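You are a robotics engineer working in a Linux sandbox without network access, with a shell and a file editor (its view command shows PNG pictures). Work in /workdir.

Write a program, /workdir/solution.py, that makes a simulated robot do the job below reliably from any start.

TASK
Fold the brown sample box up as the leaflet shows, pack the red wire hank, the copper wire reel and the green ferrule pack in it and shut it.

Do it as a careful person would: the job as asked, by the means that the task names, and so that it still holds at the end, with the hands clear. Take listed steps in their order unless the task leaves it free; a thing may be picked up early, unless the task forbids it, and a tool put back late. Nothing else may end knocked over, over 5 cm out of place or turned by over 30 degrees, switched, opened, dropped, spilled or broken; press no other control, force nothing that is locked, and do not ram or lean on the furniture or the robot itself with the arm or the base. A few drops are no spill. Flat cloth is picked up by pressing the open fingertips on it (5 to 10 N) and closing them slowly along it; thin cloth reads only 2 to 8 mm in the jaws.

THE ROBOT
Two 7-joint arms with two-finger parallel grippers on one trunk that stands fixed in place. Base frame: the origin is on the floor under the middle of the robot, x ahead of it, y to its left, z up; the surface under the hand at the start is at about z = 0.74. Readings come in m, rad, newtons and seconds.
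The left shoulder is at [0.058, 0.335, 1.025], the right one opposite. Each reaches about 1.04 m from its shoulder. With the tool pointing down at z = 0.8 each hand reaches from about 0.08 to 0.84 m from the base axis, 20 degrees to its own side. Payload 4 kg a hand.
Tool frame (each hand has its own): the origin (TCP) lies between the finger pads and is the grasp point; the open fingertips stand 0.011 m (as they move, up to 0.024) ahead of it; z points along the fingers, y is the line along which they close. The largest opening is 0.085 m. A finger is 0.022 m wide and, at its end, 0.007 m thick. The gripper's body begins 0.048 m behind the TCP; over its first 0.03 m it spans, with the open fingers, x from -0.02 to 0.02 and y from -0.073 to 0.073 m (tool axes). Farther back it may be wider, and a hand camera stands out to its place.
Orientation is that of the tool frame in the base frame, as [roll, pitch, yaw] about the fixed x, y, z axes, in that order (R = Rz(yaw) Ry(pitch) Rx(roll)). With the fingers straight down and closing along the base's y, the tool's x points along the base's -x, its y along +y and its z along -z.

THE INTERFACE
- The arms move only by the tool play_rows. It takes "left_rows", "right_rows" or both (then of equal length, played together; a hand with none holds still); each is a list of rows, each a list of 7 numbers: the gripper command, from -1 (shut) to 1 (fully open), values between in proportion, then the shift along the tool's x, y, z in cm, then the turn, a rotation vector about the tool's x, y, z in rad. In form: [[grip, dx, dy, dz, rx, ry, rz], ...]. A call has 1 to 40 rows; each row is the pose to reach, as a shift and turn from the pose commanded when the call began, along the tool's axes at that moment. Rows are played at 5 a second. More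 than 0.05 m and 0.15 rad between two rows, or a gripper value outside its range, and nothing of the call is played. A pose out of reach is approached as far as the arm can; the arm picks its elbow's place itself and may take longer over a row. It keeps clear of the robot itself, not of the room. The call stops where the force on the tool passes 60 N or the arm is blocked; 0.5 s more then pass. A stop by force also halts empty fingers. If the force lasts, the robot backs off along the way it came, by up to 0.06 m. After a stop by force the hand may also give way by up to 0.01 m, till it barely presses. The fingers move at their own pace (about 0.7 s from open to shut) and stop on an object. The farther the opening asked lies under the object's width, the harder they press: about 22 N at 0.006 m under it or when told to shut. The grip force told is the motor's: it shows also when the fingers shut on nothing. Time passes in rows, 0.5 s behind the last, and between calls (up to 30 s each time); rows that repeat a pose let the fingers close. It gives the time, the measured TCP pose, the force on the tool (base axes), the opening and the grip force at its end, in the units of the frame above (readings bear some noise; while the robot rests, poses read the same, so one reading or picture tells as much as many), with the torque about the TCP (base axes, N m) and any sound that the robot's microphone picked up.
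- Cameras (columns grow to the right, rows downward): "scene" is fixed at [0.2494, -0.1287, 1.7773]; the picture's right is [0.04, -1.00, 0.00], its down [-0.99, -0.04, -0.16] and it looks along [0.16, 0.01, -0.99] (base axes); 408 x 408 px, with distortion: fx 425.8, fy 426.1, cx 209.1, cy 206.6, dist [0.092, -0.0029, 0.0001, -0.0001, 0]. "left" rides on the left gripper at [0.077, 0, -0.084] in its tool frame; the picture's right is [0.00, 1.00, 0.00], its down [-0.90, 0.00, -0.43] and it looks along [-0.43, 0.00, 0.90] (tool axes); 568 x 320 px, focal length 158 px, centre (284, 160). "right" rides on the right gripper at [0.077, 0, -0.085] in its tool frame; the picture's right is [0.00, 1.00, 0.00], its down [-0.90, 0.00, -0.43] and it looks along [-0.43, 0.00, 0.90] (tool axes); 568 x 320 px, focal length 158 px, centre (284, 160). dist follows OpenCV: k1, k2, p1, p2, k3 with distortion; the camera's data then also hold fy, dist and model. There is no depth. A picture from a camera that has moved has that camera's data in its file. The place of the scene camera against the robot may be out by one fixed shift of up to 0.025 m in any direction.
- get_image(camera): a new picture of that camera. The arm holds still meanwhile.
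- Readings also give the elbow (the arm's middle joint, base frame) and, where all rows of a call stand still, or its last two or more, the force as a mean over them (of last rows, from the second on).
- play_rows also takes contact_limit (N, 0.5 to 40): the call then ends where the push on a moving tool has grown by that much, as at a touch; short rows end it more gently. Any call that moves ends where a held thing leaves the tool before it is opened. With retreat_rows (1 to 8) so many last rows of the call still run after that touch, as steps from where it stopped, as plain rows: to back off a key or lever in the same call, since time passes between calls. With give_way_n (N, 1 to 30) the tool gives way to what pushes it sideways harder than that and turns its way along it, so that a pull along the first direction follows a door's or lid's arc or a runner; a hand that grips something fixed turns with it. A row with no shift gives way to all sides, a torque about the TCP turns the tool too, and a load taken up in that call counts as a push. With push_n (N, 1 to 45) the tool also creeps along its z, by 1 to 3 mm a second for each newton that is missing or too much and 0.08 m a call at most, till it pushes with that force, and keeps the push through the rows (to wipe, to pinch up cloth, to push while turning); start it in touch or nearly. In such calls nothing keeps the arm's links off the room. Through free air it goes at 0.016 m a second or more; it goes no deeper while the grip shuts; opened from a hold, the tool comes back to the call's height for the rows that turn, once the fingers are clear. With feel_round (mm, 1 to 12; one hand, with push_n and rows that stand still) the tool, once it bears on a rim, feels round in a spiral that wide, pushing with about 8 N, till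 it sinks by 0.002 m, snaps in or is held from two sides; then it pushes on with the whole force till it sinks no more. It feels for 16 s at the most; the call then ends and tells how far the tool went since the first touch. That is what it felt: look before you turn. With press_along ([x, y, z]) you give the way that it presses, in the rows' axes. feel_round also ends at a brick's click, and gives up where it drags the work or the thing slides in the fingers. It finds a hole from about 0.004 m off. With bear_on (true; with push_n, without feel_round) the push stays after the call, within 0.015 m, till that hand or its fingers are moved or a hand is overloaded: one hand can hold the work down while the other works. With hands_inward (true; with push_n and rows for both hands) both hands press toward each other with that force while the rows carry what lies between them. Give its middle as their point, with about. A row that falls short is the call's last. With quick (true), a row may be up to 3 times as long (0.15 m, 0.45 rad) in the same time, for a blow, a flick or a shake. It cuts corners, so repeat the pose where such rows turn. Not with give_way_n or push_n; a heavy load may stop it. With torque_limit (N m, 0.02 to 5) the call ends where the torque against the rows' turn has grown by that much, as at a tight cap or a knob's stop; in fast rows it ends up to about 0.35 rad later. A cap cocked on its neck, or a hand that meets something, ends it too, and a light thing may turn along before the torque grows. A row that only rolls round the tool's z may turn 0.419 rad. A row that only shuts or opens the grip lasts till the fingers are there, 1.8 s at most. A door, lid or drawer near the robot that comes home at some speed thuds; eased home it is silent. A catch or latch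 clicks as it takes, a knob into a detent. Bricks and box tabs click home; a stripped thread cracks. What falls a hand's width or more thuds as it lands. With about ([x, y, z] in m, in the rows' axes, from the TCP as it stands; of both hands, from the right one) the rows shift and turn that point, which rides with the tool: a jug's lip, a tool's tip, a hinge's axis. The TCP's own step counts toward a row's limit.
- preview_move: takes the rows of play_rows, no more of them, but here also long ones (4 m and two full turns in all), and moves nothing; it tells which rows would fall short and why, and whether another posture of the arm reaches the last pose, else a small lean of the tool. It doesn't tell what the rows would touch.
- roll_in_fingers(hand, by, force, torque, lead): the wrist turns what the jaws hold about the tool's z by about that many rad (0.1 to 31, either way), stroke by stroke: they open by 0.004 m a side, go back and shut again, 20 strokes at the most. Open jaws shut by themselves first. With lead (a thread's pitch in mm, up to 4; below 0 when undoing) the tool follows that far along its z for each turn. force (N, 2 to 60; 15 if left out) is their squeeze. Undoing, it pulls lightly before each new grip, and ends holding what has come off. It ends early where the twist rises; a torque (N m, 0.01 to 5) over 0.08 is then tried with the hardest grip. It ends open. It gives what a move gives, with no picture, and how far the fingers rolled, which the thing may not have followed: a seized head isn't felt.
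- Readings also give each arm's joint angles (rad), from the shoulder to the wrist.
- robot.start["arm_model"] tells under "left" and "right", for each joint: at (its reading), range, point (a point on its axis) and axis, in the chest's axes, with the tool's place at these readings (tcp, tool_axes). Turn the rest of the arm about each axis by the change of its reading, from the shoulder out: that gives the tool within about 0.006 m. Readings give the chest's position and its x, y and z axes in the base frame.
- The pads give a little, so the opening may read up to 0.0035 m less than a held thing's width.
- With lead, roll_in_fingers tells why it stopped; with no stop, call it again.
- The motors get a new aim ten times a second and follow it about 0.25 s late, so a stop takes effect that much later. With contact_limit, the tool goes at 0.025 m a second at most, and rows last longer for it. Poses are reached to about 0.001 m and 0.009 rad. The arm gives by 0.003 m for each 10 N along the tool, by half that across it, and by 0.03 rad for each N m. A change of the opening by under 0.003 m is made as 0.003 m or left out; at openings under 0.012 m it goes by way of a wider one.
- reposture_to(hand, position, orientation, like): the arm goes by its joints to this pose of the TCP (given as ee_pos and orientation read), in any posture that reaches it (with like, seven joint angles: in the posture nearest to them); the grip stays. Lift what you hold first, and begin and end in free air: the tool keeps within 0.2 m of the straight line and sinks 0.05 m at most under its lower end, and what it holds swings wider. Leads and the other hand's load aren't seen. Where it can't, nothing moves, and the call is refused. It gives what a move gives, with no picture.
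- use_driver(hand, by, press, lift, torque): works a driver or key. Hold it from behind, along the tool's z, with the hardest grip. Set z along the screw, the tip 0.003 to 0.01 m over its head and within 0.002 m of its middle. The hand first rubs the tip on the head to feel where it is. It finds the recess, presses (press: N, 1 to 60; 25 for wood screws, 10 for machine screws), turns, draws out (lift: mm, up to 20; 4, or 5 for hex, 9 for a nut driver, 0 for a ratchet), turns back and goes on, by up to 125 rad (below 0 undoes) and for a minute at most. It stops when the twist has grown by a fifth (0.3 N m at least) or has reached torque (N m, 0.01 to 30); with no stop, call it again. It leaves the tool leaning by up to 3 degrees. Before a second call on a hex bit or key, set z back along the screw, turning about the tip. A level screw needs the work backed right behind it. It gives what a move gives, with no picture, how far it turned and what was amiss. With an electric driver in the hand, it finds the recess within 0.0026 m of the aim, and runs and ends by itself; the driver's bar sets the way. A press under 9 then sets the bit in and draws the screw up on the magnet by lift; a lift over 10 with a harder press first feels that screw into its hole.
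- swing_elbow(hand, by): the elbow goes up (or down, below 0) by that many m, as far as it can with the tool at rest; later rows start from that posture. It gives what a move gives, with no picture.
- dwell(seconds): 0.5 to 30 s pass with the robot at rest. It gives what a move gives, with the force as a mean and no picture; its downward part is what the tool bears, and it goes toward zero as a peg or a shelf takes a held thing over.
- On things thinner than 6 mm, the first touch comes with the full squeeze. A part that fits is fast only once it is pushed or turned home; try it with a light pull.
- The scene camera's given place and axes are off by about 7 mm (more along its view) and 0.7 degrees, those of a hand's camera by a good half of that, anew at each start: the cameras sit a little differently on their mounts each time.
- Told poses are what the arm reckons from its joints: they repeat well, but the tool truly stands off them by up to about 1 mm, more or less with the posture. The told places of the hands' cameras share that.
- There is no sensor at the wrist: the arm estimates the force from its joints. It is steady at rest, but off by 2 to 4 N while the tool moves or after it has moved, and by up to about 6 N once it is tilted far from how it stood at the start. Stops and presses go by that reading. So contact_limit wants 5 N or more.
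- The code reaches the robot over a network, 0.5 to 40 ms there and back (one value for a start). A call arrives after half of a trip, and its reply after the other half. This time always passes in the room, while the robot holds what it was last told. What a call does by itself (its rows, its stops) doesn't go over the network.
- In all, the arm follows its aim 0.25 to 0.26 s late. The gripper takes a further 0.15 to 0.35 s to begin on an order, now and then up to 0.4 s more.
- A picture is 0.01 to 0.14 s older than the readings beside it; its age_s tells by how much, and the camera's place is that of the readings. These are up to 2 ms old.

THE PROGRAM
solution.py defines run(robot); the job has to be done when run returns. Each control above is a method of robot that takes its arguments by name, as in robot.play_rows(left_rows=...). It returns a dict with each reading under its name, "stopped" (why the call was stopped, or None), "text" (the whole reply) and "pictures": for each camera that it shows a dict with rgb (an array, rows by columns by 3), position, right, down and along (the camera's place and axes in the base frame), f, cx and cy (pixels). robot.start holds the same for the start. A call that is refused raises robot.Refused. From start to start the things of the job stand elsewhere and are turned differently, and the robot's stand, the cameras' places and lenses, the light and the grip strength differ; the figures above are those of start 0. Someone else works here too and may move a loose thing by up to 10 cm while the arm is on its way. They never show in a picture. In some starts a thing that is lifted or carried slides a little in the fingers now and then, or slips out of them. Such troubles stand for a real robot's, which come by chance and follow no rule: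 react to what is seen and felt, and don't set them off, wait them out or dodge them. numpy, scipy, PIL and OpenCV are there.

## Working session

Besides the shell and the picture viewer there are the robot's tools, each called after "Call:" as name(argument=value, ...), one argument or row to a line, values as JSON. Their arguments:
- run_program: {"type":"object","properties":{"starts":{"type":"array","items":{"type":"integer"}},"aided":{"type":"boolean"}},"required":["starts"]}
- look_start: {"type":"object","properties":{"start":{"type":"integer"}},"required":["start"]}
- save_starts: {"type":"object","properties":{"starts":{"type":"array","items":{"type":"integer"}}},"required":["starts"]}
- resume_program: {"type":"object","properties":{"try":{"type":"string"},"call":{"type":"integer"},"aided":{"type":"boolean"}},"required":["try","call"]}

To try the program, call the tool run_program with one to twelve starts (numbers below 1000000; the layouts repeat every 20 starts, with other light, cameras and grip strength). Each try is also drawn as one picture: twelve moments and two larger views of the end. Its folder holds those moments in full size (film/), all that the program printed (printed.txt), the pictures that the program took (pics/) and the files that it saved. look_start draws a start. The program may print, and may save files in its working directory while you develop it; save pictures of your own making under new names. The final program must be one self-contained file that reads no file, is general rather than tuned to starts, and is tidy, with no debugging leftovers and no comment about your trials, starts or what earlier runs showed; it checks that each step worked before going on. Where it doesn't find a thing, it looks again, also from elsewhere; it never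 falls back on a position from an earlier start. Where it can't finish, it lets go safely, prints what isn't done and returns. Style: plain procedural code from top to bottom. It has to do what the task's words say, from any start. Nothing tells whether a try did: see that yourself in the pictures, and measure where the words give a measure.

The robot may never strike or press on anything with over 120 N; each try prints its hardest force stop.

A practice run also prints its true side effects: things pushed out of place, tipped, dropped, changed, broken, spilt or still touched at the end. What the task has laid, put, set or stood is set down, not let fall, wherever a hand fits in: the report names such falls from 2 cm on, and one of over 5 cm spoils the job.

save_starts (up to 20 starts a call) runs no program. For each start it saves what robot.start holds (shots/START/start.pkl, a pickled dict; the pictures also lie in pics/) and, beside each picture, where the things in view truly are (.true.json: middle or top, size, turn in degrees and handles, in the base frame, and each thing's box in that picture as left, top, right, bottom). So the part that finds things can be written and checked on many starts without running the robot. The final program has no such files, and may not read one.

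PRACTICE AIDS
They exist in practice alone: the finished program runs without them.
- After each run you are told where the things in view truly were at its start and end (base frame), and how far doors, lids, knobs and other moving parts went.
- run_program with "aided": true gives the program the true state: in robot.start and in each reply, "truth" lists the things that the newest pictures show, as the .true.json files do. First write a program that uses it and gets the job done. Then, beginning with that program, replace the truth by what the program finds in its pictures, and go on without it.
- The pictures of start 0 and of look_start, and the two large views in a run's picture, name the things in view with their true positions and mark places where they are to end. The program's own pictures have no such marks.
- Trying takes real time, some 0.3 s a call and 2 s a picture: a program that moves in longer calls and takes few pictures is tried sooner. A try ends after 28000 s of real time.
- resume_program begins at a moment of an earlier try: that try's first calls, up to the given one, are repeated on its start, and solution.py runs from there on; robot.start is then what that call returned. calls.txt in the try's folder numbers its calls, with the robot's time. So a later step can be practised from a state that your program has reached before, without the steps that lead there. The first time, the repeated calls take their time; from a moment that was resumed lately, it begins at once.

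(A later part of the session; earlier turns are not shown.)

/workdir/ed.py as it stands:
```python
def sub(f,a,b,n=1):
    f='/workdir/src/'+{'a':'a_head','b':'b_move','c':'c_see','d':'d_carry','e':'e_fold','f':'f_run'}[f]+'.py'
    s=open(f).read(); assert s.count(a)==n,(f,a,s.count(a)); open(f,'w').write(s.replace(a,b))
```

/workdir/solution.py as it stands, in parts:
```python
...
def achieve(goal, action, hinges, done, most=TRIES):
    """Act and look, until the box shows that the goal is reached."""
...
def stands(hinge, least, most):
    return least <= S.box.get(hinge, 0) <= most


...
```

```bash
cd /workdir && ls && cat mk && grep -n "flap" src/f_run.py
```

```text
audit.py
dev
dl
ed.py
ev.py
final_061.py
final_063.py
fit.py
geo.py
geo2.py
lg
ls_
m0.png
m1.png
mk
p1.py
p2.py
pics
pv
pz
runs
sheet.py
shots
solution.py
src
src_057
src_059
src_old
start0
t1.py
t10.py
t11.py
t12.py
t13.py
t2.py
t3.py
t4.py
t5.py
t6.py
t7.py
t8.py
t9.py
tab.py
tab2.py
top.py
v.png
v2.png
vb
#!/usr/bin/env python3
# mk [final] [stop=stage] [from=run:stage] [x=extra]
import sys,glob,pickle,zlib,base64
a=dict((x.split('=')+[1])[:2] for x in sys.argv[1:])
s=''.join(open(f).read() for f in sorted(glob.glob('/workdir/src/*.py')))
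if 'final' not in a:
    R=None
    if 'from' in a:
        r,st=a['from'].split(':'); d=glob.glob('/workdir/runs/'+(r.replace('_','_start') if '_' in r else r+'*'))[0]
        n,S=pickle.load(open(f'{d}/state_{st}.pkl','rb')); R=(st,base64.b64encode(zlib.compress(pickle.dumps(S))).decode(),n); print('resume',d,'call',n)
    s+=f"\nRESUME={R!r}\nSTOP={a.get('stop')!r}\n"+open('/workdir/dev/wrap.py').read()
    if 'x' in a: s+=open(f"/workdir/dev/{a['x']}.py").read()
open('/workdir/solution.py','w').write(s); compile(s,'solution.py','exec')
54:    hinges = [{"back": range(0, 70, 5), "lid": (0, 20), "flap": range(0, 61, 20)}]
62:    achieve("creasing the lid's flap", fold_flap, [{"flap": range(0, 120, 5)}], lambda: stands("flap", 50, 110))
70:    hinges = [{"back": range(30, 91, 10), "lid": range(0, 101, 10), "flap": (60, 88)}]
```

```bash
cd /workdir && cat src/f_run.py
```

```text
# ---------------------------------------------------------------- the job

def achieve(goal, action, hinges, done, most=TRIES):
    """Act and look, until the box shows that the goal is reached."""
    tries = 0
    for _ in range(most + 12):
        try:
            if not prepare():
                tries += 1
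                action()
        except Trouble as trouble:
            print(f"Trying again: {trouble}")
            back_off()
        if not any(attempt(look_at_box, hinges if tries else ()) for _ in range(2)):
            break
        if tries and done():
            return
        if tries == most:
            break
    raise Unfinished(goal)


def stands(hinge, least, most):
    return least <= S.box.get(hinge, 0) <= most


def get_bearings():
    if not any(attempt(take_posture) and attempt(survey) for _ in range(TRIES)):
        raise Unfinished("finding the blank")
    for name in SIZE:
        if name not in S.things:
            attempt(seek_thing, name)
    choose_workplace()


def fold_sides():
    for s in (1, -1):
        hinges = [{("side", s): range(0, 130, 5)}] + [{("ear", s, e): range(-50, 11, 10)} for e in (1, -1)]
        achieve("raising the side walls", lambda: fold_side(s), hinges, lambda: stands(("side", s), 80, 105))


def fold_ears():
    for e, s in itertools.product((1, -1), repeat=2):
        hinges = [{("ear", s, e): range(-50, 100, 10)}]
        achieve("turning the ears in", lambda: fold_ear(s, e), hinges, lambda: stands(("ear", s, e), 70, 120))


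def fold_front_wall():
    hinges = [{"front": range(0, 91, 10), "top": (3, 30, 55, 86), "inner": (0, 20, 40, 65, 93)}]
    achieve("locking the front wall", fold_front, hinges, lambda: stands("front", 82, 98) and S.clicks >= 2)


def fold_back_wall():
    hinges = [{"back": range(0, 70, 5), "lid": (0, 20), "flap": range(0, 61, 20)}]
    achieve("raising the back wall", fold_back, hinges, lambda: stands("back", 27, 95))


def fold_lid():
    for s in (1, -1):
        achieve("creasing the lid's wings", lambda: fold_wing(s), [{("wing", s): range(0, 130, 5)}],
                lambda: stands(("wing", s), 86, 125))
    achieve("creasing the lid's flap", fold_flap, [{"flap": range(0, 120, 5)}], lambda: stands("flap", 50, 110))


def pack_things():
    achieve("packing the three things", pack_next, [], all_packed, most=16)


def shut_box():
    hinges = [{"back": range(30, 91, 10), "lid": range(0, 101, 10), "flap": (60, 88)}]
    achieve("shutting the lid", shut_lid, hinges, lambda: stands("back", 80, 98) and abs(lid_ajar()) < 6)


def run(robot):
    S.robot, S.reply = robot, robot.start
    S.clicks, S.unsettled, S.fumbles = 0, None, 0
    S.box = {"x": 0.0, "y": 0.0, "yaw": 0.0}
    S.aim = {hand: (*measured(hand)[:2], OPEN) for hand in HANDS}
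    try:
        get_bearings()
        fold_sides()
        fold_ears()
        fold_front_wall()
        fold_back_wall()
        fold_lid()
        pack_things()
        shut_box()
        print("The box is folded, packed and shut.")
    except Unfinished as goal:
        print(f"Not done: {goal}, and the steps after it.")
        attempt(rise, 200)
```

```bash
cd /workdir && python3 - <<'E'
from ed import sub
sub('f','''achieve("creasing the lid's flap", fold_flap, [{"flap": range(0, 120, 5)}], lambda: stands("flap", 50, 110))''','''achieve("creasing the lid's flap", fold_flap, [{"flap": range(0, 81, 5)}], lambda: stands("flap", 50, 130))''')
E
./mk final && wc solution.py && awk 'length>120' solution.py | head && diff final_063.py solution.py
```

```text
 1571  8802 67222 solution.py
1327c1327
<     upright, poses = tool(FRONT, 0, axes[:2, 0]), []
---
>     first_axes, poses = axes if hand == LEFT else tool(BACK, 0, BACK), []
1331c1331
<         poses.append(between(hand, at(place, upright), at(place, axes), share))
---
>         poses.append(between(hand, at(place, first_axes), at(place, axes), share))
1352c1352
<     if s > 0 and S.box["x"] < 460:
---
>     if s > 0 and from_box((77, 213, 0))[0] < 383:
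1542c1542
<     achieve("creasing the lid's flap", fold_flap, [{"flap": range(0, 120, 5)}], lambda: stands("flap", 50, 110))
---
>     achieve("creasing the lid's flap", fold_flap, [{"flap": range(0, 81, 5)}], lambda: stands("flap", 50, 130))
```

```bash
cd /workdir && cat src/a_head.py src/b_move.py
```

```text
"""Fold the sample box, pack the hank, the reel and the ferrule pack in it, and shut it.

Lengths are in mm, angles in degrees and forces in N. The box frame lies on the table under the
middle of the box's floor: u runs across the box, v from the front wall toward the lid, z up.
A pose is (TCP position, tool axes, opening) in the base frame.
"""
import itertools
import re
from types import SimpleNamespace

import cv2
import numpy as np
from scipy import ndimage
from scipy.optimize import least_squares
from scipy.spatial.transform import Rotation

LEFT, RIGHT = "left", "right"
HANDS = (LEFT, RIGHT)
SHOULDER = {LEFT: (58, 335), RIGHT: (58, -335)}
REACH = 705.0
TABLE = 740.0
CARD = 3.0
OPEN = 85.0
CAMERA_OUT = 77.0
TRIES = 5
UP = np.array([0.0, 0.0, 1.0])
FRONT, BACK, FAR = (0, -1), (0, 1), (-1, 0)

HANK, REEL, PACK = "red wire hank", "copper wire reel", "green ferrule pack"
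SIZE = {HANK: (103, 39, 18), REEL: (52, 52, 20), PACK: (60, 40, 20)}
RADIUS = {HANK: 54, REEL: 26, PACK: 36}
BERTH = {HANK: (0, 44), REEL: (36, -19), PACK: (-32, -22)}

CELL = 4.0
MAP_X, MAP_Y = np.arange(100, 950, CELL), np.arange(-800, 700, CELL)

S = SimpleNamespace()


class Trouble(Exception):
    """An attempt went wrong and may be made again."""


class Unfinished(Exception):
    """The job cannot be finished."""


def sin(angle):
    return np.sin(np.radians(angle))


def cos(angle):
    return np.cos(np.radians(angle))


def wrap(angle, middle=0.0, period=360.0):
    return (angle - middle + period / 2) % period - period / 2 + middle


def rotation(vector):
    return cv2.Rodrigues(np.array(vector, float))[0]


def about(axis, angle):
    return rotation(np.radians(angle) * np.array(axis, float))


# ---------------------------------------------------------------- the shape of the box

def mirrored(half):
    return half + [(-u, v) for u, v in half[::-1]]


def blank():
    """The panels of the flat blank: parent, a point on the hinge, outward direction, outline."""
    panels = {
        "floor": (None, (0, 0), BACK, mirrored([(81.5, -88.2), (81.5, 84.9)])),
        "front": ("floor", (0, -88.2), FRONT, mirrored([(83, -141.4), (83, -88.2)])),
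        "top": ("front", (0, -141.4), FRONT, mirrored([(79.5, -148.1), (79.5, -141.4)])),
        "inner": ("top", (0, -148.1), FRONT, mirrored(
            [(26, -199.3), (28, -202.5), (58, -202.5), (60, -199.3), (75.5, -199.3), (78, -148.1)])),
        "back": ("floor", (0, 84.9), BACK, mirrored([(81.5, 84.9), (81.5, 137.8)])),
        "lid": ("back", (0, 137.8), BACK, mirrored([(77, 137.8), (77, 301.1)])),
        "flap": ("lid", (0, 301.1), BACK, mirrored([(72, 301.1), (60, 346.1)])),
    }
    side = [(81.5, -84.9), (134.7, -84.9), (134.7, 81.5), (81.5, 81.5)]
    ear = [(84.2, 0), (133.2, 0), (133.2, 39.8), (123.2, 59.8), (84.2, 59.8)]
    wing = [(77, 143.5), (86, 146), (95, 151.5), (104, 160.5), (113, 174), (122, 192), (122, 276), (77, 293.5)]
    for s in (1, -1):
        panels["side", s] = ("floor", (s * 81.5, 0), (s, 0), [(s * u, v) for u, v in side])
        panels["wing", s] = ("lid", (s * 77, 0), (s, 0), [(s * u, v) for u, v in wing])
        for e, end in ((-1, -84.9), (1, 81.5)):
            panels["ear", s, e] = (("side", s), (0, end), (0, e), [(s * u, end + e * v) for u, v in ear])
    return panels


PANELS = blank()
OUTER_HINGES = {("side", 1), ("side", -1), ("wing", 1), ("wing", -1), "back"}


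def corner_points():
    """Panel numbers and flat places of the corners of both faces of all panels."""
    rows = [(i, *corner, z) for i, panel in enumerate(PANELS.values()) for z in (0, CARD) for corner in panel[3]]
    rows = np.array(rows, float)
    return rows[:, 0].astype(int), rows[:, 1:]


def rim_points(spacing=5):
    """Panel numbers, flat places and directions of points along the edges of all panels."""
    rows = []
    for i, (_, _, _, outline) in enumerate(PANELS.values()):
        for a, b in zip(np.array(outline), np.roll(outline, -1, axis=0)):
            length = np.linalg.norm(b - a)
            count = int(length / spacing)
            for k, z in itertools.product(range(count), (0, CARD)):
                rows.append((i, *(a + (b - a) * (k + 0.5) / count), z, *((b - a) / length), 0))
    rows = np.array(rows)
    return rows[:, 0].astype(int), rows[:, 1:4], rows[:, 4:]


CORNERS, RIM = corner_points(), rim_points()


def folded(box, panel, points):
    """Where points of the flat blank are in the base frame, at the box's place and hinge angles."""
    placed = {None: (about(UP, box["yaw"]), np.array([box["x"], box["y"], TABLE]))}
    for name, (parent, point, out, _) in PANELS.items():
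        axes, shift = placed[parent]
        bend = about((out[1], -out[0], 0), box.get(name, 0))
        hinge = np.array([*point, CARD / 2])
        placed[name] = (axes @ bend, shift + axes @ (hinge - bend @ hinge))
    axes = np.array([placed[name][0] for name in PANELS])[panel]
    shift = np.array([placed[name][1] for name in PANELS])[panel]
    return np.einsum("nij,nj->ni", axes, points) + shift


def silhouette(box, to_pixels, shape):
    """A mask of the box under a mapping from the base frame to (column, row)."""
    mask = np.zeros(shape, np.uint8)
    pixels = np.round(to_pixels(folded(box, *CORNERS)).clip(-9000, 9000)).astype("i4")
    for i in range(len(PANELS)):
        cv2.fillConvexPoly(mask, cv2.convexHull(pixels[CORNERS[0] == i]), 1)
    return mask


def raised(hinge):
    return S.box.get(hinge, 0) > 15


def box_axes():
    return about(UP, S.box["yaw"])


def from_box(point):
    return box_axes() @ np.array(point, float) + [S.box["x"], S.box["y"], TABLE]


def to_box(point):
    return (np.array(point, float) - [S.box["x"], S.box["y"], TABLE]) @ box_axes()


# ---------------------------------------------------------------- moving the hands

DOWNWARD = np.diag([1.0, -1.0, -1.0])
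MIDDLE_YAW = {LEFT: -30.0, RIGHT: 30.0}


def tip_length(opening):
    """How far the fingertips stand ahead of the TCP."""
    return np.sqrt(57.5 ** 2 - (opening / 2 - 5.7) ** 2) - 33


def tool(toward, lean, camera):
    """Axes of a downward tool that leans toward one level direction and has its camera toward another."""
    yaw = np.degrees(np.arctan2(camera[1], camera[0]))
    return about((-toward[1], toward[0], 0), lean) @ about(UP, yaw) @ DOWNWARD


def over_table(x, y, height, yaw, opening):
    """The pose of an upright tool with its fingertips at a height over the table."""
    return np.array([x, y, TABLE + height + tip_length(opening)]), about(UP, yaw) @ DOWNWARD, opening


def at(point, axes, opening=0.0):
    """The pose with the middle of the fingertips at a point of the box frame."""
    axes = box_axes() @ axes
    return from_box(point) - axes[:, 2] * tip_length(opening), axes, opening


def finger_at(point, axes, opening, finger):
    """The pose with the inner edge of one fingertip (+1: the one at the tool's +y) at a point."""
    return at(np.array(point, float) - finger * axes[:, 1] * opening / 2, axes, opening)


def shifted(hand, by):
    position, axes, opening = S.aim[hand]
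    return position + box_axes() @ np.array(by, float), axes, opening


def gripping(hand, opening):
    return (*S.aim[hand][:2], opening)


def width(hand):
    return 1000 * S.reply[hand + "_gripper_width"]


def measured(hand):
    axes = Rotation.from_euler("xyz", S.reply[hand + "_orientation"]).as_matrix()
    return 1000 * np.array(S.reply[hand + "_ee_pos"]), axes, width(hand)


def tip_of(pose):
    return to_box(pose[0] + pose[1][:, 2] * tip_length(pose[2]))


def tip(hand):
    return tip_of(measured(hand))


def force(hand):
    return np.array(S.reply[hand + "_contact_force"]) @ box_axes()


def call(control, **arguments):
    try:
        S.reply = getattr(S.robot, control)(**arguments)
    except S.robot.Refused as refusal:
        raise Trouble(f"{control} was refused: {refusal}")
    for line in S.reply["text"].splitlines():
        if line.startswith("heard"):
            S.clicks += line.count("click")


def wait(seconds):
    call("dwell", seconds=seconds)


def adopt_pose(hand):
    S.aim[hand] = (*measured(hand)[:2], S.aim[hand][2])


def lean_and_yaw(hand, axes):
    """The tool's lean as a rotation vector, and its yaw within the wrist's range."""
    pivot = np.cross(-UP, axes[:, 2])
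    size = np.linalg.norm(pivot)
    lean = pivot * np.arctan2(size, -axes[2, 2]) / max(size, 1e-12)
    x = rotation(-lean) @ axes[:, 0]
    return lean, wrap(np.degrees(np.arctan2(x[1], x[0])), MIDDLE_YAW[hand])


def between(hand, a, b, t):
    (lean_a, yaw_a), (lean_b, yaw_b) = lean_and_yaw(hand, a[1]), lean_and_yaw(hand, b[1])
    axes = rotation(lean_a + (lean_b - lean_a) * t) @ about(UP, yaw_a + (yaw_b - yaw_a) * t) @ DOWNWARD
    return a[0] + (b[0] - a[0]) * t, axes, a[2] + (b[2] - a[2]) * t


def turn_size(hand, a, b):
    """An upper bound, in rad, of the turn from one pose to another."""
    (lean_a, yaw_a), (lean_b, yaw_b) = lean_and_yaw(hand, a[1]), lean_and_yaw(hand, b[1])
    lean, yaw = np.linalg.norm(lean_b - lean_a), abs(np.radians(yaw_b - yaw_a))
    return np.hypot(lean, yaw) + 0.3 * min(lean, yaw)


def row(start, pose):
    shift = (pose[0] - start[0]) @ start[1] / 10
    turn = Rotation.from_matrix(start[1].T @ pose[1]).as_rotvec()
    return [float(value) for value in (np.clip(2 * pose[2] / OPEN - 1, -1, 1), *shift, *turn)]


def subdivide(paths, step):
    """Cut the hands' paths into equally many short pieces."""
    count = max(len(path) for path in paths.values())
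    paths = {hand: [S.aim[hand]] + path + path[-1:] * (count - len(path)) for hand, path in paths.items()}
    pieces = {hand: [] for hand in paths}
    for i in range(count):
        parts = 1
        for hand, path in paths.items():
            distance = np.linalg.norm(path[i + 1][0] - path[i][0])
            parts = max(parts, int(np.ceil(max(distance / step, turn_size(hand, path[i], path[i + 1]) / 0.14))))
        for hand, path in paths.items():
            pieces[hand] += [between(hand, path[i], path[i + 1], (k + 1) / parts) for k in range(parts)]
    return pieces


def move_both(paths, step=40, touch=None, roughly=False):
    """Take the hands through their poses together, at most step mm a row.

    With touch, the move ends where the push grows by that much, and True is returned. With
    roughly, a pose may be out of reach. It goes on where card has only slid out from between open
    fingers. Any other stop raises Trouble.
    """
    pieces = subdivide({hand: path if isinstance(path, list) else [path] for hand, path in paths.items()}, step)
    options = {"contact_limit": touch} if touch else {}
    while all(pieces.values()):
        count = 40
        for hand, poses in pieces.items():
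            turns = np.cumsum([turn_size(hand, a, b) for a, b in zip([S.aim[hand]] + poses, poses)])
            count = min(count, max(1, int((turns < 2.6).sum())))
        rows = {hand + "_rows": [row(S.aim[hand], pose) for pose in poses[:count]] for hand, poses in pieces.items()}
        call("play_rows", **rows, **options)
        unhanded = re.search(r"row (\d+) \((\w+) hand\): the held thing left", S.reply["stopped"] or "")
        if unhanded and S.aim[unhanded[2]][2] > 0:
            rest = {hand: pieces[hand][int(unhanded[1]) - 1:] if hand in pieces else S.aim[hand] for hand in HANDS}
            for hand in HANDS:
                adopt_pose(hand)
            return move_both(rest, step, touch, roughly)
        for hand, poses in pieces.items():
            S.aim[hand], pieces[hand] = poses[count - 1], poses[count:]
        if S.reply["stopped"]:
            for hand in HANDS:
                adopt_pose(hand)
            if touch and "as was asked" in S.reply["text"]:
                return True
            raise Trouble(S.reply["stopped"])
        for hand in pieces:
            if f"{hand} hand out of reach" in S.reply["text"]:
                miss = np.linalg.norm(measured(hand)[0] - S.aim[hand][0])
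                if miss > 2:
                    adopt_pose(hand)
                if miss > 6 and not roughly:
                    raise Trouble(f"the {hand} hand cannot reach")
    return False


def move(hand, path, **options):
    return move_both({hand: path}, **options)


def approach(paths):
    """Move slowly through what should be free air."""
    if move_both(paths, step=10, touch=15):
        raise Trouble("something is in the way of the fingers")


def press(hand, place, axes, push, height=CARD):
    """Set the shut fingers on a surface of that height and bear on it."""
    approach({hand: at((*place, height + 12), axes)})
    unloaded = force(hand)
    lowest_corner = abs(axes[2, 0]) * 11 + abs(axes[2, 1]) * 6.5
    move(hand, at((*place, height + lowest_corner - 1), axes), step=6)
    for share in (0.45, 0.8, 1, 1):
        missing = share * push * UP - (force(hand) - unloaded)
        move(hand, [shifted(hand, -0.5 * missing)] * 2)


def lift(hand, by):
    """Take the load off a hand and raise it."""
    position, axes, _ = measured(hand)
    move(hand, [(position + UP * z, axes, S.aim[hand][2]) for z in (3, by)])
    if np.linalg.norm(measured(hand)[0] - S.aim[hand][0]) > 2.5:
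        adopt_pose(hand)


def rise(height):
    """Raise both hands straight up until their fingertips are at least that high."""
    paths = {hand: shifted(hand, UP * max(0, height - tip_of(S.aim[hand])[2])) for hand in HANDS}
    if min(tip_of(S.aim[hand])[2] for hand in HANDS) < height - 5:
        move_both(paths, roughly=True)


def take_posture():
    """Bring both arms into a posture with the elbows up and the cameras ahead."""
    for hand, y in ((LEFT, 0.2), (RIGHT, -0.27)):
        call("reposture_to", hand=hand, position=[0.42, y, 1.03], orientation=[np.pi, 0, 0],
             like=[0.35, 0.25, 0, 1.7, 0, 1.2, -0.35])
        adopt_pose(hand)


def back_off():
    """Set down or let go of what the hands hold, and draw them back along their fingers."""
    for hand in HANDS:
        try:
            move(hand, [S.aim[hand]] * 3, roughly=True)
            if S.aim[hand][2] == 0 and width(hand) > 10:
                move(hand, shifted(hand, UP * (2 - tip(hand)[2])), step=5, touch=6)
            if S.aim[hand][2] == 0 and width(hand) > 1.5:
                move(hand, [gripping(hand, min(OPEN, width(hand) + 14))] * 3)
            position, axes, opening = S.aim[hand]
            move(hand, (position - 60 * axes[:, 2], axes, opening), step=10, roughly=True)
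            adopt_pose(hand)
        except Trouble as trouble:
            print(f"While drawing back: {trouble}")


def attempt(action, *arguments):
    """Do something; if it goes wrong, say so and draw back. Tell whether it went through."""
    try:
        action(*arguments)
        return True
    except Trouble as trouble:
        print(f"Trying again: {trouble}")
        back_off()
        return False
```

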